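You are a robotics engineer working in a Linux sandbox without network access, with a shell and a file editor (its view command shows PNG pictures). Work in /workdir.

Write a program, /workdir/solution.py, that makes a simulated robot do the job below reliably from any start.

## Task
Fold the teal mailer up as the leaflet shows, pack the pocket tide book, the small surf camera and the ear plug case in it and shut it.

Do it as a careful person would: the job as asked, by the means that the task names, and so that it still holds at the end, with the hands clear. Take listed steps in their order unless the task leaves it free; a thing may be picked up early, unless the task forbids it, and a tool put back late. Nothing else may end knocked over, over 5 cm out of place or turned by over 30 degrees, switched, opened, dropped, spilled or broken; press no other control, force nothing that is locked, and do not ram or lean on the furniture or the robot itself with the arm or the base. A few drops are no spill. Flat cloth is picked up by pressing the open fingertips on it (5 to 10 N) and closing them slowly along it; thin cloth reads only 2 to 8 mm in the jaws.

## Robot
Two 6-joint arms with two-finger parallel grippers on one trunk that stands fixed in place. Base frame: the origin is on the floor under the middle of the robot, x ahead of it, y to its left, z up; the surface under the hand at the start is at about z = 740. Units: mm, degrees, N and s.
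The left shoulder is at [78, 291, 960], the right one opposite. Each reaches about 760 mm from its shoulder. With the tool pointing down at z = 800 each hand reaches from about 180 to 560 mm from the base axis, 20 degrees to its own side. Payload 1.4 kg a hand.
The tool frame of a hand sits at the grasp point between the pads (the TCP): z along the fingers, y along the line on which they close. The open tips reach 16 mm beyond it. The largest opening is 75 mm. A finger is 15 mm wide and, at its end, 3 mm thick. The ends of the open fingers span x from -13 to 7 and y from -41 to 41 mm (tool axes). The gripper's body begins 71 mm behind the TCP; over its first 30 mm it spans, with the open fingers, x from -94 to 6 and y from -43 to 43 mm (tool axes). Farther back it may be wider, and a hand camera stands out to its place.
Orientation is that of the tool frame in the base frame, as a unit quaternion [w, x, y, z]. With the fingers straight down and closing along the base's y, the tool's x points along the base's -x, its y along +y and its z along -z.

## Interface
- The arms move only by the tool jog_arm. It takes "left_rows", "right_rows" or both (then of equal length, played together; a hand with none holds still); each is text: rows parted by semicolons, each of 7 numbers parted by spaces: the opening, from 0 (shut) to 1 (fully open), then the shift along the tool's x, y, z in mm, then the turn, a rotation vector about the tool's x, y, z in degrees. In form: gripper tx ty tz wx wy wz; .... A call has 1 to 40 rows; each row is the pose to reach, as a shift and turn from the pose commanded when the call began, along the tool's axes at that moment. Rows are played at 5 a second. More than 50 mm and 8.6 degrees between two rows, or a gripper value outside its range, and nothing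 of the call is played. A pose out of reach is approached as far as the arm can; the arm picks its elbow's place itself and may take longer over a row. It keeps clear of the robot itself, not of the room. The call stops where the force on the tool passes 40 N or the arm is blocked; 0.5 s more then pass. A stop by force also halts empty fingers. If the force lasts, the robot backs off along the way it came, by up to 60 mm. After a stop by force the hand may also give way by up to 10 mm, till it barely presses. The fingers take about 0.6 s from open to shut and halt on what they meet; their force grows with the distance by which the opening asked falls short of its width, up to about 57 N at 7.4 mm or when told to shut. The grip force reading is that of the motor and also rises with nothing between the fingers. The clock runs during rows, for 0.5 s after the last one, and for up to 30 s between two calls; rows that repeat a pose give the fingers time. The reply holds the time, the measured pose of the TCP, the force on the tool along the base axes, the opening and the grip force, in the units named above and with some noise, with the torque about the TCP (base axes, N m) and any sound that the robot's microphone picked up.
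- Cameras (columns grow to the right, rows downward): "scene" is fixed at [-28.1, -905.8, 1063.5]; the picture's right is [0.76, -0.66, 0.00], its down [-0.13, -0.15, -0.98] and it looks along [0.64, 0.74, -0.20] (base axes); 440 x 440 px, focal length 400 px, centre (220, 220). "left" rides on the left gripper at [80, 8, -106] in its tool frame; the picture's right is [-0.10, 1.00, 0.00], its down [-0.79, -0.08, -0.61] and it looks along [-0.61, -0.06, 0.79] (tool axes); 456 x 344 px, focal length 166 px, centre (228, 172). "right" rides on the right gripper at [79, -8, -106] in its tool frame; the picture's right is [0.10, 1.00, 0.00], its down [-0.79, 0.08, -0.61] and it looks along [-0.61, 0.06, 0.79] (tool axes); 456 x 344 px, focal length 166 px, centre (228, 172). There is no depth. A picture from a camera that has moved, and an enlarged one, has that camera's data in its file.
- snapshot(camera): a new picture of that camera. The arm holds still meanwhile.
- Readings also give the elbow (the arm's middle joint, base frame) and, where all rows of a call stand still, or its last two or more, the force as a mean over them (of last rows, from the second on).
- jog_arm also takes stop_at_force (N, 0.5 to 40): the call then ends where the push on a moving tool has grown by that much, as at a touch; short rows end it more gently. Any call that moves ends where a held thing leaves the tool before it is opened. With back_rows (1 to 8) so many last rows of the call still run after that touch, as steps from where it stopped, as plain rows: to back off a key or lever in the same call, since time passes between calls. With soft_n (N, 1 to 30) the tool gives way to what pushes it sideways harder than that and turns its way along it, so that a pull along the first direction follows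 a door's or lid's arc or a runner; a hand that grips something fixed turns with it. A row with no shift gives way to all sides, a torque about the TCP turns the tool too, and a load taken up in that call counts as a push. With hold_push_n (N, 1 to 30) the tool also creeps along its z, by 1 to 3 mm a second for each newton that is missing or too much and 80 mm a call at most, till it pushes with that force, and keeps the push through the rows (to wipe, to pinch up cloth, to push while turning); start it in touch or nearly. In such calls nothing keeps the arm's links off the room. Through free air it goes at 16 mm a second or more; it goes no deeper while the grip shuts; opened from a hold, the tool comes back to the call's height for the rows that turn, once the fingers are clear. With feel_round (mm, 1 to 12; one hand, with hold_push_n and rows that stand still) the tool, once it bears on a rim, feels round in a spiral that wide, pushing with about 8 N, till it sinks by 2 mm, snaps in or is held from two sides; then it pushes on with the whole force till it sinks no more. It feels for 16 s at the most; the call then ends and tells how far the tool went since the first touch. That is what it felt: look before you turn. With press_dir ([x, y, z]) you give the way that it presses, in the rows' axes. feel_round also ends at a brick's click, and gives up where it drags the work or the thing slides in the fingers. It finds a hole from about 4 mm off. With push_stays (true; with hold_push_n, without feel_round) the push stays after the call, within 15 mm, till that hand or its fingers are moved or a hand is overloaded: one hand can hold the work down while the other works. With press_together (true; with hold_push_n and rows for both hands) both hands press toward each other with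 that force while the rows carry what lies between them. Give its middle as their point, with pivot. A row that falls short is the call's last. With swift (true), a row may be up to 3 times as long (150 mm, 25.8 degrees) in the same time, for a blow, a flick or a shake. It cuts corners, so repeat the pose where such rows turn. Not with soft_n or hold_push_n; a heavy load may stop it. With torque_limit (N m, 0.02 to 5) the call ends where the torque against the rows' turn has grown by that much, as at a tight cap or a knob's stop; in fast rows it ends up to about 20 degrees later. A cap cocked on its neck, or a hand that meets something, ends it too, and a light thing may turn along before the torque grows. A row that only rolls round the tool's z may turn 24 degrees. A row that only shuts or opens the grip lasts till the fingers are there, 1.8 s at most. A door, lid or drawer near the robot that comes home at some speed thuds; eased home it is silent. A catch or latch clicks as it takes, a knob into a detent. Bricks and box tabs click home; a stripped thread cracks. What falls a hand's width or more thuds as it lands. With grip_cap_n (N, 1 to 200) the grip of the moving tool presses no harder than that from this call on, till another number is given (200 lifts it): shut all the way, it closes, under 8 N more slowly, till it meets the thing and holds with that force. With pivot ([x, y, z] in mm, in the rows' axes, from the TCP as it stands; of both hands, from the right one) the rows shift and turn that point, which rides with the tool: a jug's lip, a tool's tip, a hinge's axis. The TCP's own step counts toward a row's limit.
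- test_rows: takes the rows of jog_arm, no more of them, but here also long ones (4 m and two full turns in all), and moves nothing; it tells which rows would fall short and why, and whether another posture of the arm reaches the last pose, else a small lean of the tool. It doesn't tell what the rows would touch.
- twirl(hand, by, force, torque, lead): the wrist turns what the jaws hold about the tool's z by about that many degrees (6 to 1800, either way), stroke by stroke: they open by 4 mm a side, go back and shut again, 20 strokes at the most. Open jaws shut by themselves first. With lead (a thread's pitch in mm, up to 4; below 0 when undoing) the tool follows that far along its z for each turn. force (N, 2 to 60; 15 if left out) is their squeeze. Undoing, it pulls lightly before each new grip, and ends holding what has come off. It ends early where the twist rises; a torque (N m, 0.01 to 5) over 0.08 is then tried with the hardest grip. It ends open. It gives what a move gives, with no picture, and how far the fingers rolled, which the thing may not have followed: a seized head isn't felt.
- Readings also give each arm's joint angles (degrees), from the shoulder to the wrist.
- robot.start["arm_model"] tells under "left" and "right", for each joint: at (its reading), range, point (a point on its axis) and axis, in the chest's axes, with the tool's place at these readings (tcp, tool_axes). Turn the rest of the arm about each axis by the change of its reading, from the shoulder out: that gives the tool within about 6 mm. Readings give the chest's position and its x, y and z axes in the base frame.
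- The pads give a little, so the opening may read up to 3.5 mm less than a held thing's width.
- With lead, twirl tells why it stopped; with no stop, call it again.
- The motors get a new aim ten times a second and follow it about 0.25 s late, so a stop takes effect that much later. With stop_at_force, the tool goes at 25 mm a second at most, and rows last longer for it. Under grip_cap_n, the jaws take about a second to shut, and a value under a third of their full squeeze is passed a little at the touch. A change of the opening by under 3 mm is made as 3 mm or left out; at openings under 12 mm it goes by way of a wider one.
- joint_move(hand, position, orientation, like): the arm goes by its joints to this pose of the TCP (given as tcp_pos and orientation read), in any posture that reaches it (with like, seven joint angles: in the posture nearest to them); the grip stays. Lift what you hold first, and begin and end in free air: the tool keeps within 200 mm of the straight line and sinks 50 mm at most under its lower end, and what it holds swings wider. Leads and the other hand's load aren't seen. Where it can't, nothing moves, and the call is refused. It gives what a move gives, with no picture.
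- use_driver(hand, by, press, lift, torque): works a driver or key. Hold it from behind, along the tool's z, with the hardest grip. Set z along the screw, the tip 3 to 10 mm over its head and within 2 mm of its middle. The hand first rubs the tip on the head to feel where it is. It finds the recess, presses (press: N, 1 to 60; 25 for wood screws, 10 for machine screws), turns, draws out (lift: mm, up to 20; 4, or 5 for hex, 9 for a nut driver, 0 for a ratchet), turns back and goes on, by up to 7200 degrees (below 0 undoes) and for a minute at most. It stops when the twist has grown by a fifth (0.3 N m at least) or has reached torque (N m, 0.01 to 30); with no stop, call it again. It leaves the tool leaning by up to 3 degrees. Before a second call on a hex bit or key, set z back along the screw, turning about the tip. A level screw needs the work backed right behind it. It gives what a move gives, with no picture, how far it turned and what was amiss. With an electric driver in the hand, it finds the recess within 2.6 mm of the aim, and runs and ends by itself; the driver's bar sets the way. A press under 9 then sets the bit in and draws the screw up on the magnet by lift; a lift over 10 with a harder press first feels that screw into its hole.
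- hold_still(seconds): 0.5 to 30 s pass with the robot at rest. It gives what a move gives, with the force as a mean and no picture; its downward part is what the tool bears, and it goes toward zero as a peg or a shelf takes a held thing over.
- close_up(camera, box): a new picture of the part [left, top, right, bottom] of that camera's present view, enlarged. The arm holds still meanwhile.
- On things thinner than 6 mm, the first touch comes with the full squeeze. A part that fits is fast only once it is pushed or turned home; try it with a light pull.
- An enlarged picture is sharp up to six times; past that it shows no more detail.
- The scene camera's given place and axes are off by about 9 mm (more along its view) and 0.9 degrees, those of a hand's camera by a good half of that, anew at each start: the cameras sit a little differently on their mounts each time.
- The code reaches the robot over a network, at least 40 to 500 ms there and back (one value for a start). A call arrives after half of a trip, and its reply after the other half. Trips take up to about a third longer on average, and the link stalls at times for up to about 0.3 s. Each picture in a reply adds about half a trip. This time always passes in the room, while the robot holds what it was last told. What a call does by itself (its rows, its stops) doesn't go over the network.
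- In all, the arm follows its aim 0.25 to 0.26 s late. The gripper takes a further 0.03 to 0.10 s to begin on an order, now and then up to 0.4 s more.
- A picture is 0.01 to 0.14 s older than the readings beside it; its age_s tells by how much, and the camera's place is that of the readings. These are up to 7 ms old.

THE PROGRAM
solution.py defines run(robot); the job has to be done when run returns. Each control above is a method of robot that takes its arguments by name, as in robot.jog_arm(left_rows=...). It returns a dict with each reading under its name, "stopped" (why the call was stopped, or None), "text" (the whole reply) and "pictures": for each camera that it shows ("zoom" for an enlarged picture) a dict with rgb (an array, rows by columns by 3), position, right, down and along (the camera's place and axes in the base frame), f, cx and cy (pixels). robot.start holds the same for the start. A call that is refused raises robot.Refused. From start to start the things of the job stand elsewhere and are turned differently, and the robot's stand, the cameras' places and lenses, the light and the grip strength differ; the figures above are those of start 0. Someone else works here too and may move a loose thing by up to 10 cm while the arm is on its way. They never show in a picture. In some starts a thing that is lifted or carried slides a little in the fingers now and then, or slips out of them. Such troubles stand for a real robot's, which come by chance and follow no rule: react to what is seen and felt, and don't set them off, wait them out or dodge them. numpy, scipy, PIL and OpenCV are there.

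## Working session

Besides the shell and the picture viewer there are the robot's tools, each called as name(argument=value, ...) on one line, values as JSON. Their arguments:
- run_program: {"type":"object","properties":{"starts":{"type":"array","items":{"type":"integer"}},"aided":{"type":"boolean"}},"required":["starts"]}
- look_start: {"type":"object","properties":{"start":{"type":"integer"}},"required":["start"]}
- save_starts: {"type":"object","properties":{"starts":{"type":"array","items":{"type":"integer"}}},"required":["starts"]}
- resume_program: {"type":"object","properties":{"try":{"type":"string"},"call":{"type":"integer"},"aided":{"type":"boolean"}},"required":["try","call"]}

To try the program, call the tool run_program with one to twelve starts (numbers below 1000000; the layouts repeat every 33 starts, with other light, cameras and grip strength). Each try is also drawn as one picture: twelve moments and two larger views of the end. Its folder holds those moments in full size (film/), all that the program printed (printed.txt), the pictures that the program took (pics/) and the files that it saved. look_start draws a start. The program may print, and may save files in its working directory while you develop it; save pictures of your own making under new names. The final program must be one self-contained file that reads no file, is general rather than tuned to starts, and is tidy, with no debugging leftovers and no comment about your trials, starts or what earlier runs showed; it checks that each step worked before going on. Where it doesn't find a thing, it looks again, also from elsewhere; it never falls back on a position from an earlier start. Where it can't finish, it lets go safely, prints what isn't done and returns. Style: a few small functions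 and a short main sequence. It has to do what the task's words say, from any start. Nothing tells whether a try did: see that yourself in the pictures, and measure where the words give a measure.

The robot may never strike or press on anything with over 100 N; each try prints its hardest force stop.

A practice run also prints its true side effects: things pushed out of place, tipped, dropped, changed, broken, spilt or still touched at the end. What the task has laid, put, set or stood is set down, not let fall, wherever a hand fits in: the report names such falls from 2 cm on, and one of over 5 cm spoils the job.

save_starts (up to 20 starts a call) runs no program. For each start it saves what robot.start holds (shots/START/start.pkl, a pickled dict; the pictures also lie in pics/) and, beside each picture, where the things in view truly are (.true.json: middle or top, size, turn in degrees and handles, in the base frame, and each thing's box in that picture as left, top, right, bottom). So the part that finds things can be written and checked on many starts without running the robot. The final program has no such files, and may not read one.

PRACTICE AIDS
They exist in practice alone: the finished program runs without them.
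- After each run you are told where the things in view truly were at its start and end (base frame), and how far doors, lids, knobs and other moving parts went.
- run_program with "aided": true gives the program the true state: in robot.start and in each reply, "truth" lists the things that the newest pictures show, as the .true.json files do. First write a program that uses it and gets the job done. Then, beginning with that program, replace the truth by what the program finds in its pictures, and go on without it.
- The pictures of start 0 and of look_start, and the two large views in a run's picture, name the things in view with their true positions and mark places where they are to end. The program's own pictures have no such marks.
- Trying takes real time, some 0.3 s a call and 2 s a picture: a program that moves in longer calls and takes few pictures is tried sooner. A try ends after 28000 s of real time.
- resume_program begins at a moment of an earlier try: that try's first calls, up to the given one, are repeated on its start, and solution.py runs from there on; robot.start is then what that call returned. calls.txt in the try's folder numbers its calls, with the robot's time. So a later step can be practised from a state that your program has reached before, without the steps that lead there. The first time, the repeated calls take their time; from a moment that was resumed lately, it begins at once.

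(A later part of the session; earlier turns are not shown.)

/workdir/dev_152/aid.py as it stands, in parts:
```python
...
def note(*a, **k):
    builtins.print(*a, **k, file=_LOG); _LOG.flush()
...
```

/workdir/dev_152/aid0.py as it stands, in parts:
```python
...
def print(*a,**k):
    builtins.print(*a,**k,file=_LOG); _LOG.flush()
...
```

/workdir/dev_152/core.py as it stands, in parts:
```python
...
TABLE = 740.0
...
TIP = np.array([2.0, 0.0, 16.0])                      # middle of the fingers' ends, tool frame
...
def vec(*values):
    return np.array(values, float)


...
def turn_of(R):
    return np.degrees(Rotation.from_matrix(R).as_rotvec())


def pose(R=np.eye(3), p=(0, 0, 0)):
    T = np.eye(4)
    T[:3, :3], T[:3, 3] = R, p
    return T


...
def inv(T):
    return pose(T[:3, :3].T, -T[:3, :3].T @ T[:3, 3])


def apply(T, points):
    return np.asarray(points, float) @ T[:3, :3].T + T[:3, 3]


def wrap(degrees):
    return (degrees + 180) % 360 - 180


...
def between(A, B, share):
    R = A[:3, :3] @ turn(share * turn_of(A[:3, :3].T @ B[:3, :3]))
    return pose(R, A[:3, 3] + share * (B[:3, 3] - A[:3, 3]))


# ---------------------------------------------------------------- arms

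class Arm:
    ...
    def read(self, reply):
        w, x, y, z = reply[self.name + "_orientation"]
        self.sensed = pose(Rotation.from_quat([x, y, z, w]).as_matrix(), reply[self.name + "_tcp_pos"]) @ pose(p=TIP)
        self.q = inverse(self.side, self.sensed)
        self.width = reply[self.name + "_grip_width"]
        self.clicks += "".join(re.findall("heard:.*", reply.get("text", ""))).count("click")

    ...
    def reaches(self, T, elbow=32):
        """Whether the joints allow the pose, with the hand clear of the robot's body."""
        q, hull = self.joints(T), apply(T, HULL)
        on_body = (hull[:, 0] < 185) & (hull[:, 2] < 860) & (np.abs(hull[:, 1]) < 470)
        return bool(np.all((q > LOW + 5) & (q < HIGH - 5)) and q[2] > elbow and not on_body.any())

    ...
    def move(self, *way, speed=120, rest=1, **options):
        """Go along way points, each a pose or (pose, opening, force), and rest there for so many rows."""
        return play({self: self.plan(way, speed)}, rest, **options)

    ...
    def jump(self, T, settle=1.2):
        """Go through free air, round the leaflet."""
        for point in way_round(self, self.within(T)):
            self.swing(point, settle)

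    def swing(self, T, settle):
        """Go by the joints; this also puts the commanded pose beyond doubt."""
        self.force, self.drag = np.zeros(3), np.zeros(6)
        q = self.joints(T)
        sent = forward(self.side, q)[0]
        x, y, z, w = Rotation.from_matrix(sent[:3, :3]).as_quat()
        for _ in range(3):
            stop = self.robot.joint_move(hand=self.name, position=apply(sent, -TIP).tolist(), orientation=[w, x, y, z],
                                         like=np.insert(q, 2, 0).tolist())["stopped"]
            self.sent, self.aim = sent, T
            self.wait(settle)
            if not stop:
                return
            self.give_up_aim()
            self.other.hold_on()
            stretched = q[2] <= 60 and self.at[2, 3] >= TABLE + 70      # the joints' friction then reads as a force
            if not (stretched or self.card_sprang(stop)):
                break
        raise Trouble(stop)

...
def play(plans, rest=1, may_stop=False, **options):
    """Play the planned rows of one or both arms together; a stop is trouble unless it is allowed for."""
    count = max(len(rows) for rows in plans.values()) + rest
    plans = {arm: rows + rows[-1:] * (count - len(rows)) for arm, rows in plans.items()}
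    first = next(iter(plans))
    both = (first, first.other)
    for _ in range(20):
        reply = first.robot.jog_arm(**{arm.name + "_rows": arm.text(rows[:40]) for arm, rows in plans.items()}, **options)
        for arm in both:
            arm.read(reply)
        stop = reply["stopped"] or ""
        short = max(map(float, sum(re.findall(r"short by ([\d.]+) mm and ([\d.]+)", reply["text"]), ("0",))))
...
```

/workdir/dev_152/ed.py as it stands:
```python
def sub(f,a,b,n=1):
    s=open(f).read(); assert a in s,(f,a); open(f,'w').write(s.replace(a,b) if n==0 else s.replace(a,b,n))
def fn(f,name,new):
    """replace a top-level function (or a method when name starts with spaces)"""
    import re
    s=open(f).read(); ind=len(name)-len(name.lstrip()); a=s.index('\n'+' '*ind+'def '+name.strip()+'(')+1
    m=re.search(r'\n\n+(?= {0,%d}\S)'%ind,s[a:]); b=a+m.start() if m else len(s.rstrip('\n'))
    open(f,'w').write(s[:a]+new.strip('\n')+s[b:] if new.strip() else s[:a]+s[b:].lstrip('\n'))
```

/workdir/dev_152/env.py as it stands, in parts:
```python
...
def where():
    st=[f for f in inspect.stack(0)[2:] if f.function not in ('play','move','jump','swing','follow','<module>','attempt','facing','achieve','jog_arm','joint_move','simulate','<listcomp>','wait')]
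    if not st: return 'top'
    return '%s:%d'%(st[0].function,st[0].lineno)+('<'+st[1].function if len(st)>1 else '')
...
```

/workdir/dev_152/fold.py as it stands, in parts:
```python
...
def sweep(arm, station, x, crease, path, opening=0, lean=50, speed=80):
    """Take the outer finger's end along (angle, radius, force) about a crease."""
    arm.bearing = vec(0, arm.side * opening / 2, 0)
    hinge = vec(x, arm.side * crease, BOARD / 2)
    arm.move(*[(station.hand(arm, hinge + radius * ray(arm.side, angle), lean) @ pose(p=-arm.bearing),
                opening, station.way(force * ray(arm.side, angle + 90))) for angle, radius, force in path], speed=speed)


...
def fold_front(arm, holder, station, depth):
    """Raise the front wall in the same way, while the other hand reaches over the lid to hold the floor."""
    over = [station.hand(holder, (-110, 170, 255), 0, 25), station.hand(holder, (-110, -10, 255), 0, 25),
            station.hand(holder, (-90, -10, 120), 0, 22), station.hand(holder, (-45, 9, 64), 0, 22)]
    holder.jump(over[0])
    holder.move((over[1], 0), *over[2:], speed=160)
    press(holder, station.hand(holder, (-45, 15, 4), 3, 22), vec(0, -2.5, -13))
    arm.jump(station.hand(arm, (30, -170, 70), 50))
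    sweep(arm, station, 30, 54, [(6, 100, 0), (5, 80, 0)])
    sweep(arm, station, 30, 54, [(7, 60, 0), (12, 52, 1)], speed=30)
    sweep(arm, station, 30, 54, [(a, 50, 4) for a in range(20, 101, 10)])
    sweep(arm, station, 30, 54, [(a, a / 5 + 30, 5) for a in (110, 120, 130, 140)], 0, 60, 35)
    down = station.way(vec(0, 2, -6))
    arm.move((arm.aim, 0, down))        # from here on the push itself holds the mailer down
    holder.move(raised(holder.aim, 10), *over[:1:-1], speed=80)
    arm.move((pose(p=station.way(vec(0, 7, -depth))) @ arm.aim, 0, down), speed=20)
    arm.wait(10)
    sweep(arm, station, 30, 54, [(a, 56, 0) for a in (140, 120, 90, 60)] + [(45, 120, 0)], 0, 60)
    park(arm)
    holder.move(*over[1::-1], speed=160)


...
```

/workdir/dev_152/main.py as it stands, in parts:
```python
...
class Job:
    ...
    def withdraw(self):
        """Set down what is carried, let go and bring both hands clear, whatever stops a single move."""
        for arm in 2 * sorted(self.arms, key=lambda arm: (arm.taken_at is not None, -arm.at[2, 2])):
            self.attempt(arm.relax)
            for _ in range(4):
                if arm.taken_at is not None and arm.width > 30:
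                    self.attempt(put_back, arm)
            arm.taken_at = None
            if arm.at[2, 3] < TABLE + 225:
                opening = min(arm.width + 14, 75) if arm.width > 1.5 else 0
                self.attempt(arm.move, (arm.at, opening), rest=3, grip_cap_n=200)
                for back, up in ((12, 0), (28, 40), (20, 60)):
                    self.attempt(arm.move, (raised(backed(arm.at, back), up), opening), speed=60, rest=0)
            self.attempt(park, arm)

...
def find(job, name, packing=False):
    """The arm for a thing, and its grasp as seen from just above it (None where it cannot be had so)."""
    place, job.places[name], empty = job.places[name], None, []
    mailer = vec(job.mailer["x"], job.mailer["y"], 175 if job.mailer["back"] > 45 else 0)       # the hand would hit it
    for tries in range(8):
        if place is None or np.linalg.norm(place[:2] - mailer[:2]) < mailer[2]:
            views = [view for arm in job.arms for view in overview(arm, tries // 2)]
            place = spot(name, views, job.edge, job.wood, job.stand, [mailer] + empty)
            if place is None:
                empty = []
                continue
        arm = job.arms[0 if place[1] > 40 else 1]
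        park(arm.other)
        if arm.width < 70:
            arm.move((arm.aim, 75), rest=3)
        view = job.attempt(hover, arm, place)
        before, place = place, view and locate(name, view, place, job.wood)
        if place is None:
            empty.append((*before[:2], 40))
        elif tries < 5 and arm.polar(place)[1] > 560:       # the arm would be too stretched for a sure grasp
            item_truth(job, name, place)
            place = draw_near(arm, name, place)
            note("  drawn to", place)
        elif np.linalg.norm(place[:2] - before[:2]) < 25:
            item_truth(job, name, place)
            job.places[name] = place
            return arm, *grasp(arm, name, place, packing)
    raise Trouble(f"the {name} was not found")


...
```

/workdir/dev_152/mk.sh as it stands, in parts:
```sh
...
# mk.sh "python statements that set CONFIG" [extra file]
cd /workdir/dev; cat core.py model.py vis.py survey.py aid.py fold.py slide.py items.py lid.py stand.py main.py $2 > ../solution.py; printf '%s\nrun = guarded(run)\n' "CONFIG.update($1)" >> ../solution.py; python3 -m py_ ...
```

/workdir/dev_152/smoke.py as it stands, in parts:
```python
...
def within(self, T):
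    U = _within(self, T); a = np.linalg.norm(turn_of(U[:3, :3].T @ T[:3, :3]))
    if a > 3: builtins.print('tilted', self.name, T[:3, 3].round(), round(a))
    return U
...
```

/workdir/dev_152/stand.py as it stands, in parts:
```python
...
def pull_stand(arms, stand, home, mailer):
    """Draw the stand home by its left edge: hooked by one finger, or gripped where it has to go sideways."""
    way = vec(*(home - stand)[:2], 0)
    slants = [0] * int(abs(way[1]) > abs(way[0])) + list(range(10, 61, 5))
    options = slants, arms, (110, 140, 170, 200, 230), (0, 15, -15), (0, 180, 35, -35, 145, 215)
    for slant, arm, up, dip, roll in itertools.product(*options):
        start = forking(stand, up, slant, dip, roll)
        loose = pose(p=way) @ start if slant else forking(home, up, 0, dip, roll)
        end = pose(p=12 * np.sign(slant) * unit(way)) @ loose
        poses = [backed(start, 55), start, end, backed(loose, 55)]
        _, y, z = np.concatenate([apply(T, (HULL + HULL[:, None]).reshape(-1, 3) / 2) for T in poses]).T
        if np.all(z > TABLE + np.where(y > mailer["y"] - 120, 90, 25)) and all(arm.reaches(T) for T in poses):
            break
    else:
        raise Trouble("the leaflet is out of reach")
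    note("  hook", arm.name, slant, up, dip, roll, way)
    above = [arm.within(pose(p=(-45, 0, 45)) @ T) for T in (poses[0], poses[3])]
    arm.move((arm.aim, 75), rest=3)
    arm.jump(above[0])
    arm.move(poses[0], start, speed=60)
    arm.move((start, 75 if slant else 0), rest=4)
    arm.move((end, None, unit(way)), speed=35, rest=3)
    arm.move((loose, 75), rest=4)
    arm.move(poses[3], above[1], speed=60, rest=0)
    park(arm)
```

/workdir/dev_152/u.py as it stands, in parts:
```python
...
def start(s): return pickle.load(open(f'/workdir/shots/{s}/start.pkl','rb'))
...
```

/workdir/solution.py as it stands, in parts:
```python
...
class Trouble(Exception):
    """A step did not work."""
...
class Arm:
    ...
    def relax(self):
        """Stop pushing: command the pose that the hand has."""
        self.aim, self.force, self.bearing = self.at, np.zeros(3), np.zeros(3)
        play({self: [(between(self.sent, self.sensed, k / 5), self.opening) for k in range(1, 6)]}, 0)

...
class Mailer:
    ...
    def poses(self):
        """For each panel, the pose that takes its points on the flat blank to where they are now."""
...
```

View /workdir/runs/155_start632/film.png

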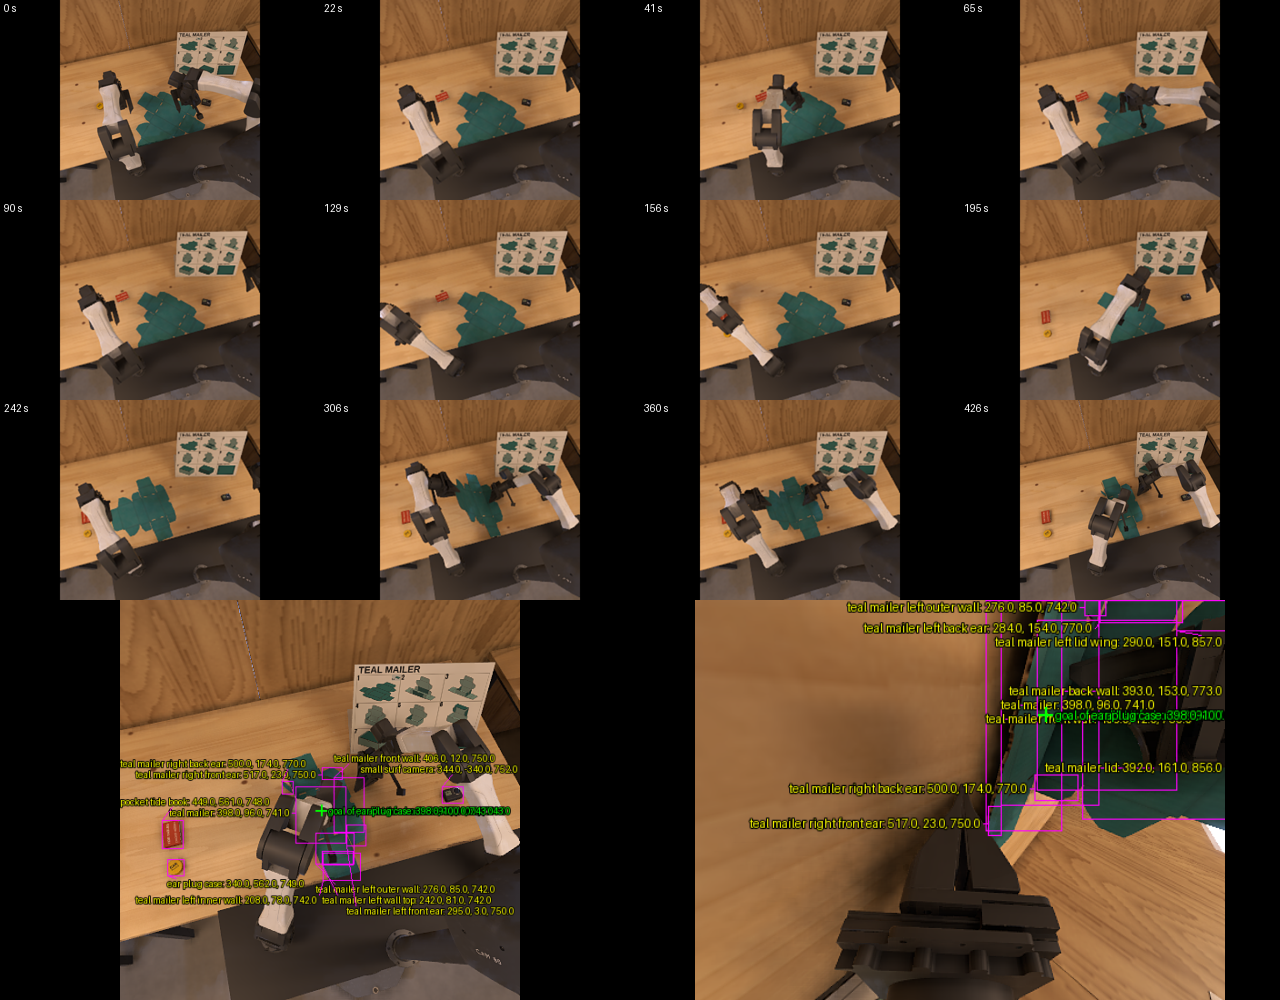

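```bash
cd /workdir/dev; python3 - <<'E'
from ed import *
sub('core.py','''# ---------------------------------------------------------------- arms
''','''def eased(T, rows):
    """The rows that follow on a pose, with more put in wherever a step is longer than a row may be."""
    for goal, opening in rows:
        step = inv(T) @ goal
        count = int(max(np.linalg.norm(apply(step, -TIP) + TIP) / 48, np.linalg.norm(turn_of(step[:3, :3])) / 8.4)) + 1
        yield from ((between(T, goal, k / count), opening) for k in range(1, count + 1))
        T = goal


# ---------------------------------------------------------------- arms
''')
sub('core.py','''    count = max(len(rows) for rows in plans.values()) + rest
''','''    plans = {arm: list(eased(arm.sent, rows)) for arm, rows in plans.items()}
    count = max(len(rows) for rows in plans.values()) + rest
''')
sub('core.py','''    def swing(self, T, settle):''','''    def gets_to(self, T):
        """Go through free air if the robot finds a way; tell whether it did."""
        try:
            self.jump(T)
        except self.robot.Refused:
            note("  REFUSED", self.name, T[:3, 3])
            return False
        return True

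    def swing(self, T, settle):''')
sub('main.py','''        for arm in 2 * sorted(''','''        lid_in_way = self.mailer is not None and self.mailer["back"] > 45 and abs(wrap(self.mailer["yaw"])) < 45
        for arm in 2 * sorted(''')
sub('main.py','''                for back, up in ((12, 0), (28, 40), (20, 60)):''','''                for back, up in [(12, 0), (28, 40), (20, 60)] + lid_in_way * [(0, 95)]:''')
sub('fold.py','''    sweep(arm, station, 30, 54, [(6, 100, 0), (5, 80, 0)])
    sweep(arm, station, 30, 54, [(7, 60, 0), (12, 52, 1)], speed=30)''','''    sweep(arm, station, 30, 54, [(10, 100, 0)])
    sweep(arm, station, 30, 54, [(5.5, 80, 0), (7, 60, 0), (12, 52, 1)], speed=30)''')
sub('stand.py','''        if np.all(z > TABLE + np.where(y > mailer["y"] - 120, 90, 25)) and all(arm.reaches(T) for T in poses):
            break
''','''        clear = np.all(z > TABLE + np.where(y > mailer["y"] - 120, 90, 25))
        if clear and all(arm.reaches(T) for T in poses) and arm.gets_to(off @ poses[0]):
            break
''')
sub('stand.py','''    way = vec(*(home - stand)[:2], 0)
''','''    way, off = vec(*(home - stand)[:2], 0), pose(p=(-45, 0, 45))
''')
sub('stand.py','''    above = [arm.within(pose(p=(-45, 0, 45)) @ T) for T in (poses[0], poses[3])]
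    arm.move((arm.aim, 75), rest=3)
    arm.jump(above[0])
''','''    arm.move((arm.aim, 75), rest=3)
''')
sub('stand.py','arm.move(poses[3], above[1], speed=60, rest=0)','arm.move(poses[3], off @ poses[3], speed=60, rest=0)')
E
cat mk.sh; sed -n 1,39p smoke.py; ./mk.sh ''; python3 -c "
import ast;ast.parse(open('/workdir/solution.py').read());print('ok')"
```

```text
#!/bin/sh
# mk.sh "python statements that set CONFIG" [extra file]
cd /workdir/dev; cat core.py model.py vis.py survey.py aid.py fold.py slide.py items.py lid.py stand.py main.py $2 > ../solution.py; printf '%s\nrun = guarded(run)\n' "CONFIG.update($1)" >> ../solution.py; python3 -m py_compile ../solution.py
"""runs solution.py against a perfect, contact-free robot: catches errors and unreachable poses. usage: smoke.py rundir"""
import sys, os, pickle, numpy as np
things = pickle.load(open('/workdir/runs/%s/things.pkl' % sys.argv[1], 'rb'))
start = pickle.load(open('/workdir/shots/18/start.pkl', 'rb'))
os.makedirs('/tmp/smoke', exist_ok=True); os.chdir('/tmp/smoke')
exec(open('/workdir/solution.py').read())
class Fake:
    Refused = RuntimeError
    def __init__(s):
        s.T = {n: pose(FLIP, (290, 380 * k, 940)) for n, k in (('left', 1), ('right', -1))}; s.w = {'left': 75, 'right': 75}; s.t = 0
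        s.start = s.reply()
    def reply(s):
        r = dict(stopped=None, text='click', time_s=s.t, truth=things, pictures={**start['pictures'], 'zoom': start['pictures']['left']})
        for n, T in s.T.items():
            x, y, z, w = Rotation.from_matrix(T[:3, :3]).as_quat()
            r.update({n + '_orientation': [w, x, y, z], n + '_tcp_pos': T[:3, 3].tolist(), n + '_grip_width': s.w[n], n + '_wrist_force': [0, 0, 0]})
        return r
    def jog_arm(s, **k):
        for n in s.T:
            if n + '_rows' in k:
                rows = np.array([[float(v) for v in r.split()] for r in k[n + '_rows'].split(';')])
                P = [np.eye(4)] + [small(r[1:]) for r in rows]
                for a, b in zip(P, P[1:]):
                    d = inv(a) @ b
                    assert np.linalg.norm(d[:3, 3]) <= 50 and np.linalg.norm(turn_of(d[:3, :3])) <= 8.6, 'row too long'
                s.T[n] = s.T[n] @ P[-1]; s.w[n] = rows[-1, 0] * 75; s.t += len(rows) / 5
        return s.reply()
    def joint_move(s, hand, position, orientation, like):
        s.T[hand] = pose(Rotation.from_quat(orientation[1:] + orientation[:1]).as_matrix(), position); s.t += 2; return s.reply()
    def snapshot(s, **k): return s.reply()
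    close_up = hold_still = snapshot
_within = Arm.within
def within(self, T):
    U = _within(self, T); a = np.linalg.norm(turn_of(U[:3, :3].T @ T[:3, :3]))
    if a > 3: builtins.print('tilted', self.name, T[:3, 3].round(), round(a))
    return U
Arm.within = within
run(Fake())
if 'Traceback' in open('log.txt').read(): builtins.print(open('log.txt').read()[-700:])
ok
```

```bash
cd /workdir/dev; cat > x3.py <<'E'


_sweep, _N = sweep, [0]
def sweep(arm, station, x, *a, **k):
    _sweep(arm, station, x, *a, **k)
    if x == 30:
        _N[0] += 1
        if _N[0] == (0, 1, 3, 4, 0)[int(abs(arm.robot.start["left_tcp_pos"][0]) * 10) % 5]:
            for each in (arm, arm.other): each.relax()
            raise Trouble("INJECTED %d" % _N[0])
E
./mk.sh '' x3.py; tail -15 ../solution.py
```

```text
            print("Not done:", "; ".join(name for name, *_ in [step, *to_do]))
            return
    print("The mailer is folded, packed and shut.")


_sweep, _N = sweep, [0]
def sweep(arm, station, x, *a, **k):
    _sweep(arm, station, x, *a, **k)
    if x == 30:
        _N[0] += 1
        if _N[0] == (0, 1, 3, 4, 0)[int(abs(arm.robot.start["left_tcp_pos"][0]) * 10) % 5]:
            for each in (arm, arm.other): each.relax()
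            raise Trouble("INJECTED %d" % _N[0])
CONFIG.update()
run = guarded(run)
```

run_program(starts=[632,633,628,665,666,661,699,698,671,663], aided=true)

```text
start 632: the program ran to its end; ended at 1411 s after 830 calls; force stops 0; side effects: none; picture: runs/156_start632/film.png
truly, at the start (base frame, mm): teal mailer middle [333.0, 43.0, 741.0], turned 44.0 degrees; pocket tide book middle [524.0, 318.0, 748.0], turned -80.0 degrees; teal mailer inside top [330.0, 46.0, 743.0], turned 44.0 degrees; small surf camera middle [343.0, -202.0, 752.0], turned -120.0 degrees; ear plug case middle [499.0, 466.0, 749.0], turned -45.0 degrees; teal mailer left outer wall middle [245.0, -42.0, 741.0], turned to -0.0 degrees (shut 90.0, open 0.0); teal mailer left wall top middle [220.0, -66.0, 741.0], turned to 0.0 degrees (shut 90.0, open 0.0); teal mailer left back ear middle [195.0, 26.0, 741.0], turned to 0.0 degrees (shut 90.0, open 0.0); teal mailer right lid wing middle [289.0, 237.0, 741.0], turned to 0.0 degrees (shut 90.0, open 0.0); teal mailer left front ear middle [312.0, -95.0, 741.0], turned to -0.0 degrees (shut 90.0, open 0.0); teal mailer left inner wall middle [196.0, -90.0, 741.0], turned to 0.0 degrees (shut 90.0, open 0.0); teal mailer back wall middle [274.0, 105.0, 741.0], turned to -0.0 degrees (shut 90.0, open 0.0); teal mailer front wall middle [393.0, -18.0, 741.0], turned to 0.0 degrees (shut 90.0, open 0.0); teal mailer right back ear middle [355.0, 181.0, 741.0], turned to 0.0 degrees (shut 90.0, open 0.0); teal mailer left lid wing middle [141.0, 94.0, 741.0], turned to 0.0 degrees (shut 90.0, open 0.0); teal mailer lid middle [215.0, 165.0, 741.0], turned to -0.0 degrees (shut 90.0, open 0.0)
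truly, at the end (base frame, mm): teal mailer middle [446.0, 113.0, 741.0], turned -94.0 degrees; teal mailer inside top [450.0, 112.0, 743.0], turned -94.0 degrees; small surf camera middle [420.0, 144.0, 755.0], turned -92.0 degrees; teal mailer left wall top middle [452.0, 200.0, 805.0], turned to 89.4 degrees (shut 90.0, open 0.0); teal mailer left front ear middle [422.0, 202.0, 772.0], turned to 89.5 degrees (shut 90.0, open 0.0); teal mailer left outer wall middle [453.0, 204.0, 773.0], turned to 89.6 degrees (shut 90.0, open 0.0); teal mailer left inner wall middle [452.0, 196.0, 774.0], turned to 89.9 degrees (shut 90.0, open 0.0); teal mailer left back ear middle [482.0, 198.0, 771.0], turned to 89.5 degrees (shut 90.0, open 0.0); teal mailer front wall middle [392.0, 116.0, 773.0], turned to 89.3 degrees (shut 90.0, open 0.0); teal mailer tuck flap middle [395.0, 116.0, 772.0], turned to 88.2 degrees (shut 90.0, open 0.0); teal mailer lid middle [447.0, 113.0, 802.0], turned to 91.4 degrees (shut 90.0, open 0.0); leaflet middle [632.0, -291.0, 873.0], turned -105.0 degrees; teal mailer back wall middle [500.0, 109.0, 773.0], turned to 91.1 degrees (shut 90.0, open 0.0); teal mailer right wall top middle [441.0, 25.0, 805.0], turned to 90.2 degrees (shut 90.0, open 0.0); teal mailer right front ear middle [410.0, 27.0, 772.0], turned to 89.5 degrees (shut 90.0, open 0.0); teal mailer right lid wing middle [442.0, 35.0, 779.0], turned to 93.8 degrees (shut 90.0, open 0.0)
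truly, parts that move: teal mailer left outer wall turns from 90 (shut) to 0 (open) degrees: -0 at the start, -0 to 90.4 on the way, 89.6 at the end; teal mailer left wall top turns from 90 (shut) to 0 (open) degrees: 0 at the start, -0.2 to 99.2 on the way, 89.4 at the end; teal mailer left back ear turns from 90 (shut) to 0 (open) degrees: 0 at the start, -54.7 to 155.3 on the way, 89.5 at the end; teal mailer right lid wing turns from 90 (shut) to 0 (open) degrees: 0 at the start, -0.7 to 159.1 on the way, 93.8 at the end; teal mailer left front ear turns from 90 (shut) to 0 (open) degrees: -0 at the start, -11.9 to 159.4 on the way, 89.5 at the end; teal mailer left inner wall turns from 90 (shut) to 0 (open) degrees: 0 at the start, 0 to 107 on the way, 89.9 at the end; teal mailer back wall turns from 90 (shut) to 0 (open) degrees: -0 at the start, -0.2 to 153.8 on the way, 91.1 at the end; teal mailer front wall turns from 90 (shut) to 0 (open) degrees: 0 at the start, 0 to 142.2 on the way, 89.3 at the end
The mailer is folded, packed and shut.

start 633: the program ran to its end; ended at 1159 s after 583 calls; force stops 0; side effects: none; picture: runs/156_start633/film.png
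truly, at the start (base frame, mm): teal mailer middle [321.0, 35.0, 741.0], turned -76.0 degrees; pocket tide book middle [402.0, 311.0, 748.0], turned -6.0 degrees; teal mailer inside top [325.0, 36.0, 743.0], turned -76.0 degrees; small surf camera middle [285.0, -328.0, 752.0], turned -20.0 degrees; ear plug case middle [293.0, 347.0, 749.0], turned 110.0 degrees; teal mailer left inner wall middle [276.0, 221.0, 741.0], turned to 0.0 degrees (shut 90.0, open 0.0); teal mailer left wall top middle [284.0, 188.0, 741.0], turned to 0.0 degrees (shut 90.0, open 0.0); teal mailer left outer wall middle [292.0, 154.0, 741.0], turned to -0.0 degrees (shut 90.0, open 0.0); teal mailer left back ear middle [377.0, 163.0, 741.0], turned to 0.0 degrees (shut 90.0, open 0.0); teal mailer left front ear middle [213.0, 123.0, 741.0], turned to -0.0 degrees (shut 90.0, open 0.0); teal mailer left lid wing middle [462.0, 174.0, 741.0], turned to 0.0 degrees (shut 90.0, open 0.0); teal mailer right front ear middle [265.0, -93.0, 741.0], turned to -0.0 degrees (shut 90.0, open 0.0); teal mailer front wall middle [238.0, 15.0, 741.0], turned to 0.0 degrees (shut 90.0, open 0.0); teal mailer right outer wall middle [350.0, -84.0, 741.0], turned to -0.0 degrees (shut 90.0, open 0.0); teal mailer right wall top middle [358.0, -118.0, 741.0], turned to 0.0 degrees (shut 90.0, open 0.0); teal mailer back wall middle [404.0, 55.0, 741.0], turned to -0.0 degrees (shut 90.0, open 0.0)
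truly, at the end (base frame, mm): teal mailer middle [446.0, 95.0, 741.0], turned -92.0 degrees; pocket tide book middle [457.0, 497.0, 748.0], turned -2.0 degrees; teal mailer inside top [450.0, 95.0, 743.0], turned -92.0 degrees; small surf camera middle [285.0, -328.0, 752.0], turned -20.0 degrees; ear plug case middle [364.0, 547.0, 749.0], turned 50.0 degrees; teal mailer left outer wall middle [450.0, 186.0, 773.0], turned to 89.6 degrees (shut 90.0, open 0.0); teal mailer left wall top middle [449.0, 182.0, 805.0], turned to 89.3 degrees (shut 90.0, open 0.0); teal mailer left front ear middle [419.0, 184.0, 772.0], turned to 89.5 degrees (shut 90.0, open 0.0); teal mailer left lid wing middle [506.0, 195.0, 857.0], turned to 0.0 degrees (shut 90.0, open 0.0); teal mailer left back ear middle [480.0, 181.0, 772.0], turned to 89.5 degrees (shut 90.0, open 0.0); teal mailer left inner wall middle [449.0, 179.0, 774.0], turned to 90.0 degrees (shut 90.0, open 0.0); teal mailer front wall middle [391.0, 97.0, 773.0], turned to 89.3 degrees (shut 90.0, open 0.0); teal mailer back wall middle [500.0, 93.0, 773.0], turned to 89.3 degrees (shut 90.0, open 0.0); teal mailer lid middle [501.0, 93.0, 857.0], turned to -0.2 degrees (shut 90.0, open 0.0); teal mailer tuck flap middle [502.0, 92.0, 937.0], turned to 0.3 degrees (shut 90.0, open 0.0); teal mailer right inner wall middle [442.0, 11.0, 774.0], turned to 90.2 degrees (shut 90.0, open 0.0)
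truly, parts that move: teal mailer left inner wall turns from 90 (shut) to 0 (open) degrees: 0 at the start, 0 to 111 on the way, 90 at the end; teal mailer left wall top turns from 90 (shut) to 0 (open) degrees: 0 at the start, -0.1 to 98.6 on the way, 89.3 at the end; teal mailer left outer wall turns from 90 (shut) to 0 (open) degrees: -0 at the start, -0 to 90.4 on the way, 89.6 at the end; teal mailer left back ear turns from 90 (shut) to 0 (open) degrees: 0 at the start, -53 to 165.5 on the way, 89.5 at the end; teal mailer left front ear turns from 90 (shut) to 0 (open) degrees: -0 at the start, -8.1 to 155.6 on the way, 89.5 at the end; teal mailer left lid wing turns from 90 (shut) to 0 (open) degrees: 0 at the start, 0 to 0 on the way, 0 at the end; teal mailer right front ear turns from 90 (shut) to 0 (open) degrees: -0 at the start, -8.1 to 151 on the way, 89.5 at the end; teal mailer front wall turns from 90 (shut) to 0 (open) degrees: 0 at the start, 0 to 140.4 on the way, 89.3 at the end
ERR TypeError("can't multiply sequence by non-int of type 'numpy.bool'")

start 628: the program ran to its end; ended at 1501 s after 914 calls; force stops 0; side effects: none; picture: runs/156_start628/film.png
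truly, at the start (base frame, mm): teal mailer middle [453.0, 200.0, 741.0], turned -178.0 degrees; pocket tide book middle [563.0, 454.0, 748.0], turned 177.0 degrees; teal mailer inside top [453.0, 196.0, 743.0], turned -178.0 degrees; small surf camera middle [338.0, -148.0, 752.0], turned -45.0 degrees; ear plug case middle [305.0, 400.0, 749.0], turned 51.0 degrees; teal mailer right front ear middle [339.0, 280.0, 741.0], turned to -0.0 degrees (shut 90.0, open 0.0); teal mailer right wall top middle [296.0, 195.0, 741.0], turned to 0.0 degrees (shut 90.0, open 0.0); teal mailer right lid wing middle [357.0, 27.0, 741.0], turned to 0.0 degrees (shut 90.0, open 0.0); teal mailer right inner wall middle [262.0, 193.0, 741.0], turned to 0.0 degrees (shut 90.0, open 0.0); teal mailer right outer wall middle [331.0, 196.0, 741.0], turned to -0.0 degrees (shut 90.0, open 0.0); teal mailer right back ear middle [345.0, 112.0, 741.0], turned to 0.0 degrees (shut 90.0, open 0.0); teal mailer front wall middle [450.0, 286.0, 741.0], turned to 0.0 degrees (shut 90.0, open 0.0); teal mailer lid middle [459.0, 31.0, 741.0], turned to -0.0 degrees (shut 90.0, open 0.0); teal mailer back wall middle [456.0, 115.0, 741.0], turned to -0.0 degrees (shut 90.0, open 0.0); teal mailer tuck flap middle [462.0, -49.0, 741.0], turned to -0.0 degrees (shut 90.0, open 0.0); teal mailer left front ear middle [561.0, 289.0, 741.0], turned to -0.0 degrees (shut 90.0, open 0.0)
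truly, at the end (base frame, mm): teal mailer middle [461.0, 101.0, 741.0], turned -95.0 degrees; teal mailer inside top [465.0, 100.0, 743.0], turned -95.0 degrees; small surf camera middle [444.0, 132.0, 755.0], turned -95.0 degrees; teal mailer left wall top middle [468.0, 188.0, 805.0], turned to 86.4 degrees (shut 90.0, open 0.0); teal mailer left front ear middle [438.0, 191.0, 772.0], turned to 89.5 degrees (shut 90.0, open 0.0); teal mailer left outer wall middle [469.0, 192.0, 773.0], turned to 89.6 degrees (shut 90.0, open 0.0); teal mailer left inner wall middle [468.0, 184.0, 774.0], turned to 93.0 degrees (shut 90.0, open 0.0); teal mailer left lid wing middle [469.0, 177.0, 779.0], turned to 98.1 degrees (shut 90.0, open 0.0); teal mailer left back ear middle [498.0, 186.0, 771.0], turned to 89.5 degrees (shut 90.0, open 0.0); teal mailer front wall middle [407.0, 105.0, 773.0], turned to 89.2 degrees (shut 90.0, open 0.0); teal mailer tuck flap middle [410.0, 105.0, 772.0], turned to 88.3 degrees (shut 90.0, open 0.0); teal mailer lid middle [461.0, 101.0, 802.0], turned to 91.3 degrees (shut 90.0, open 0.0); teal mailer back wall middle [514.0, 96.0, 773.0], turned to 91.2 degrees (shut 90.0, open 0.0); teal mailer right wall top middle [453.0, 13.0, 805.0], turned to 85.0 degrees (shut 90.0, open 0.0); teal mailer right front ear middle [423.0, 16.0, 772.0], turned to 89.5 degrees (shut 90.0, open 0.0); teal mailer right lid wing middle [455.0, 23.0, 779.0], turned to 94.6 degrees (shut 90.0, open 0.0)
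truly, parts that move: teal mailer right front ear turns from 90 (shut) to 0 (open) degrees: -0 at the start, -10.2 to 153.8 on the way, 89.5 at the end; teal mailer right wall top turns from 90 (shut) to 0 (open) degrees: 0 at the start, 0 to 98 on the way, 85 at the end; teal mailer right lid wing turns from 90 (shut) to 0 (open) degrees: 0 at the start, -0.1 to 159.4 on the way, 94.6 at the end; teal mailer right inner wall turns from 90 (shut) to 0 (open) degrees: 0 at the start, -0.1 to 111.4 on the way, 94.3 at the end; teal mailer right outer wall turns from 90 (shut) to 0 (open) degrees: -0 at the start, -0 to 90.5 on the way, 89.6 at the end; teal mailer right back ear turns from 90 (shut) to 0 (open) degrees: 0 at the start, -34.2 to 154.9 on the way, 89.5 at the end; teal mailer front wall turns from 90 (shut) to 0 (open) degrees: 0 at the start, 0 to 141.4 on the way, 89.2 at the end; teal mailer lid turns from 90 (shut) to 0 (open) degrees: -0 at the start, -5.7 to 91.4 on the way, 91.3 at the end
The mailer is folded, packed and shut.

start 665: the program ran to its end; ended at 1678 s after 831 calls; force stops 0; side effects: none; picture: runs/156_start665/film.png
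truly, at the start (base frame, mm): teal mailer middle [333.0, 43.0, 741.0], turned 44.0 degrees; pocket tide book middle [524.0, 318.0, 748.0], turned -80.0 degrees; teal mailer inside top [330.0, 46.0, 743.0], turned 44.0 degrees; small surf camera middle [343.0, -202.0, 752.0], turned -120.0 degrees; ear plug case middle [499.0, 466.0, 749.0], turned -45.0 degrees; teal mailer left outer wall middle [245.0, -42.0, 741.0], turned to -0.0 degrees (shut 90.0, open 0.0); teal mailer left wall top middle [220.0, -66.0, 741.0], turned to 0.0 degrees (shut 90.0, open 0.0); teal mailer left front ear middle [312.0, -95.0, 741.0], turned to -0.0 degrees (shut 90.0, open 0.0); teal mailer left inner wall middle [196.0, -90.0, 741.0], turned to 0.0 degrees (shut 90.0, open 0.0); teal mailer left back ear middle [195.0, 26.0, 741.0], turned to 0.0 degrees (shut 90.0, open 0.0); teal mailer right lid wing middle [289.0, 237.0, 741.0], turned to 0.0 degrees (shut 90.0, open 0.0); teal mailer right back ear middle [355.0, 181.0, 741.0], turned to 0.0 degrees (shut 90.0, open 0.0); teal mailer front wall middle [393.0, -18.0, 741.0], turned to 0.0 degrees (shut 90.0, open 0.0); teal mailer back wall middle [274.0, 105.0, 741.0], turned to -0.0 degrees (shut 90.0, open 0.0); teal mailer right inner wall middle [471.0, 177.0, 741.0], turned to 0.0 degrees (shut 90.0, open 0.0); teal mailer right wall top middle [446.0, 153.0, 741.0], turned to 0.0 degrees (shut 90.0, open 0.0)
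truly, at the end (base frame, mm): teal mailer middle [430.0, 99.0, 741.0], turned -92.0 degrees; teal mailer inside top [434.0, 99.0, 743.0], turned -92.0 degrees; small surf camera middle [410.0, 125.0, 755.0], turned -92.0 degrees; teal mailer left wall top middle [433.0, 187.0, 805.0], turned to 89.5 degrees (shut 90.0, open 0.0); teal mailer left front ear middle [403.0, 188.0, 772.0], turned to 89.5 degrees (shut 90.0, open 0.0); teal mailer left outer wall middle [433.0, 190.0, 773.0], turned to 89.6 degrees (shut 90.0, open 0.0); teal mailer left inner wall middle [433.0, 183.0, 774.0], turned to 89.8 degrees (shut 90.0, open 0.0); teal mailer left back ear middle [463.0, 185.0, 771.0], turned to 89.5 degrees (shut 90.0, open 0.0); teal mailer front wall middle [375.0, 101.0, 773.0], turned to 89.2 degrees (shut 90.0, open 0.0); teal mailer tuck flap middle [378.0, 101.0, 772.0], turned to 88.2 degrees (shut 90.0, open 0.0); teal mailer lid middle [430.0, 99.0, 802.0], turned to 91.4 degrees (shut 90.0, open 0.0); leaflet middle [629.0, -291.0, 873.0], turned -105.0 degrees; teal mailer back wall middle [483.0, 97.0, 773.0], turned to 91.1 degrees (shut 90.0, open 0.0); teal mailer right wall top middle [426.0, 11.0, 805.0], turned to 89.6 degrees (shut 90.0, open 0.0); teal mailer right front ear middle [396.0, 13.0, 772.0], turned to 89.5 degrees (shut 90.0, open 0.0); teal mailer right lid wing middle [428.0, 20.0, 779.0], turned to 92.0 degrees (shut 90.0, open 0.0)
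truly, parts that move: teal mailer left outer wall turns from 90 (shut) to 0 (open) degrees: -0 at the start, -0 to 90.4 on the way, 89.6 at the end; teal mailer left wall top turns from 90 (shut) to 0 (open) degrees: 0 at the start, 0 to 99.1 on the way, 89.5 at the end; teal mailer left front ear turns from 90 (shut) to 0 (open) degrees: -0 at the start, -10.5 to 156.2 on the way, 89.5 at the end; teal mailer left inner wall turns from 90 (shut) to 0 (open) degrees: 0 at the start, -0.1 to 108 on the way, 89.8 at the end; teal mailer left back ear turns from 90 (shut) to 0 (open) degrees: 0 at the start, -46.9 to 164.3 on the way, 89.5 at the end; teal mailer right lid wing turns from 90 (shut) to 0 (open) degrees: 0 at the start, -0.4 to 156.5 on the way, 92 at the end; teal mailer right back ear turns from 90 (shut) to 0 (open) degrees: 0 at the start, -46.9 to 153.7 on the way, 89.5 at the end; teal mailer front wall turns from 90 (shut) to 0 (open) degrees: 0 at the start, 0 to 141.3 on the way, 89.2 at the end
The mailer is folded, packed and shut.

start 666: the program ran to its end; ended at 477 s after 289 calls; force stops 0; side effects: lost mailer is still touched; lost mailer front is still touched; picture: runs/156_start666/film.png
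truly, at the start (base frame, mm): teal mailer middle [321.0, 35.0, 741.0], turned -76.0 degrees; pocket tide book middle [402.0, 311.0, 748.0], turned -6.0 degrees; teal mailer inside top [325.0, 36.0, 743.0], turned -76.0 degrees; small surf camera middle [285.0, -328.0, 752.0], turned -20.0 degrees; ear plug case middle [293.0, 347.0, 749.0], turned 110.0 degrees; teal mailer right outer wall middle [350.0, -84.0, 741.0], turned to -0.0 degrees (shut 90.0, open 0.0); teal mailer right wall top middle [358.0, -118.0, 741.0], turned to 0.0 degrees (shut 90.0, open 0.0); teal mailer right front ear middle [265.0, -93.0, 741.0], turned to -0.0 degrees (shut 90.0, open 0.0); teal mailer right inner wall middle [366.0, -152.0, 741.0], turned to 0.0 degrees (shut 90.0, open 0.0); teal mailer right back ear middle [429.0, -54.0, 741.0], turned to 0.0 degrees (shut 90.0, open 0.0); teal mailer front wall middle [238.0, 15.0, 741.0], turned to 0.0 degrees (shut 90.0, open 0.0); teal mailer left inner wall middle [276.0, 221.0, 741.0], turned to 0.0 degrees (shut 90.0, open 0.0); teal mailer left wall top middle [284.0, 188.0, 741.0], turned to 0.0 degrees (shut 90.0, open 0.0); teal mailer back wall middle [404.0, 55.0, 741.0], turned to -0.0 degrees (shut 90.0, open 0.0); teal mailer left back ear middle [377.0, 163.0, 741.0], turned to 0.0 degrees (shut 90.0, open 0.0); teal mailer left outer wall middle [292.0, 154.0, 741.0], turned to -0.0 degrees (shut 90.0, open 0.0)
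truly, at the end (base frame, mm): teal mailer middle [422.0, 54.0, 741.0], turned -8.0 degrees; pocket tide book middle [464.0, 545.0, 748.0], turned -2.0 degrees; teal mailer inside top [423.0, 58.0, 743.0], turned -8.0 degrees; small surf camera middle [285.0, -328.0, 752.0], turned -20.0 degrees; teal mailer front wall middle [418.0, 22.0, 764.0], turned to 134.6 degrees (shut 90.0, open 0.0); teal mailer back wall middle [430.0, 110.0, 773.0], turned to 85.1 degrees (shut 90.0, open 0.0); teal mailer left outer wall middle [301.0, 71.0, 742.0], turned to 0.0 degrees (shut 90.0, open 0.0); teal mailer left front ear middle [307.0, 37.0, 763.0], turned to -1.8 degrees (shut 90.0, open 0.0); teal mailer right front ear middle [528.0, 5.0, 763.0], turned to -1.8 degrees (shut 90.0, open 0.0); teal mailer left back ear middle [323.0, 134.0, 771.0], turned to -20.8 degrees (shut 90.0, open 0.0); teal mailer right outer wall middle [544.0, 36.0, 741.0], turned to -0.0 degrees (shut 90.0, open 0.0); teal mailer left wall top middle [267.0, 77.0, 742.0], turned to 0.1 degrees (shut 90.0, open 0.0); teal mailer lid middle [432.0, 117.0, 857.0], turned to -0.1 degrees (shut 90.0, open 0.0); teal mailer left lid wing middle [330.0, 132.0, 857.0], turned to 0.0 degrees (shut 90.0, open 0.0); teal mailer right back ear middle [540.0, 102.0, 771.0], turned to -20.8 degrees (shut 90.0, open 0.0); teal mailer right wall top middle [578.0, 31.0, 742.0], turned to 0.4 degrees (shut 90.0, open 0.0)
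truly, parts that move: teal mailer right outer wall turns from 90 (shut) to 0 (open) degrees: -0 at the start, -0 to 2.4 on the way, -0 at the end; teal mailer right wall top turns from 90 (shut) to 0 (open) degrees: 0 at the start, 0 to 0.5 on the way, 0.4 at the end; teal mailer right front ear turns from 90 (shut) to 0 (open) degrees: -0 at the start, -7.1 to 0.5 on the way, -1.8 at the end; teal mailer right inner wall turns from 90 (shut) to 0 (open) degrees: 0 at the start, 0 to 0 on the way, -0 at the end; teal mailer right back ear turns from 90 (shut) to 0 (open) degrees: 0 at the start, -42.9 to 0.2 on the way, -20.8 at the end; teal mailer front wall turns from 90 (shut) to 0 (open) degrees: 0 at the start, 0 to 138.5 on the way, 134.6 at the end; teal mailer left inner wall turns from 90 (shut) to 0 (open) degrees: 0 at the start, 0 to 0 on the way, -0 at the end; teal mailer left wall top turns from 90 (shut) to 0 (open) degrees: 0 at the start, 0 to 0.2 on the way, 0.1 at the end
ERR TypeError("can't multiply sequence by non-int of type 'numpy.bool'")

start 661: the program ran to its end; ended at 607 s after 353 calls; force stops 0; side effects: lost mailer is still touched; lost mailer front is still touched; picture: runs/156_start661/film.png
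truly, at the start (base frame, mm): teal mailer middle [453.0, 200.0, 741.0], turned -178.0 degrees; pocket tide book middle [563.0, 454.0, 748.0], turned 177.0 degrees; teal mailer inside top [453.0, 196.0, 743.0], turned -178.0 degrees; small surf camera middle [338.0, -148.0, 752.0], turned -45.0 degrees; ear plug case middle [305.0, 400.0, 749.0], turned 51.0 degrees; teal mailer right lid wing middle [357.0, 27.0, 741.0], turned to 0.0 degrees (shut 90.0, open 0.0); teal mailer right front ear middle [339.0, 280.0, 741.0], turned to -0.0 degrees (shut 90.0, open 0.0); teal mailer right back ear middle [345.0, 112.0, 741.0], turned to 0.0 degrees (shut 90.0, open 0.0); teal mailer front wall middle [450.0, 286.0, 741.0], turned to 0.0 degrees (shut 90.0, open 0.0); teal mailer right inner wall middle [262.0, 193.0, 741.0], turned to 0.0 degrees (shut 90.0, open 0.0); teal mailer right wall top middle [296.0, 195.0, 741.0], turned to 0.0 degrees (shut 90.0, open 0.0); teal mailer right outer wall middle [331.0, 196.0, 741.0], turned to -0.0 degrees (shut 90.0, open 0.0); teal mailer lid middle [459.0, 31.0, 741.0], turned to -0.0 degrees (shut 90.0, open 0.0); teal mailer back wall middle [456.0, 115.0, 741.0], turned to -0.0 degrees (shut 90.0, open 0.0); teal mailer tuck flap middle [462.0, -49.0, 741.0], turned to -0.0 degrees (shut 90.0, open 0.0); teal mailer left front ear middle [561.0, 289.0, 741.0], turned to -0.0 degrees (shut 90.0, open 0.0)
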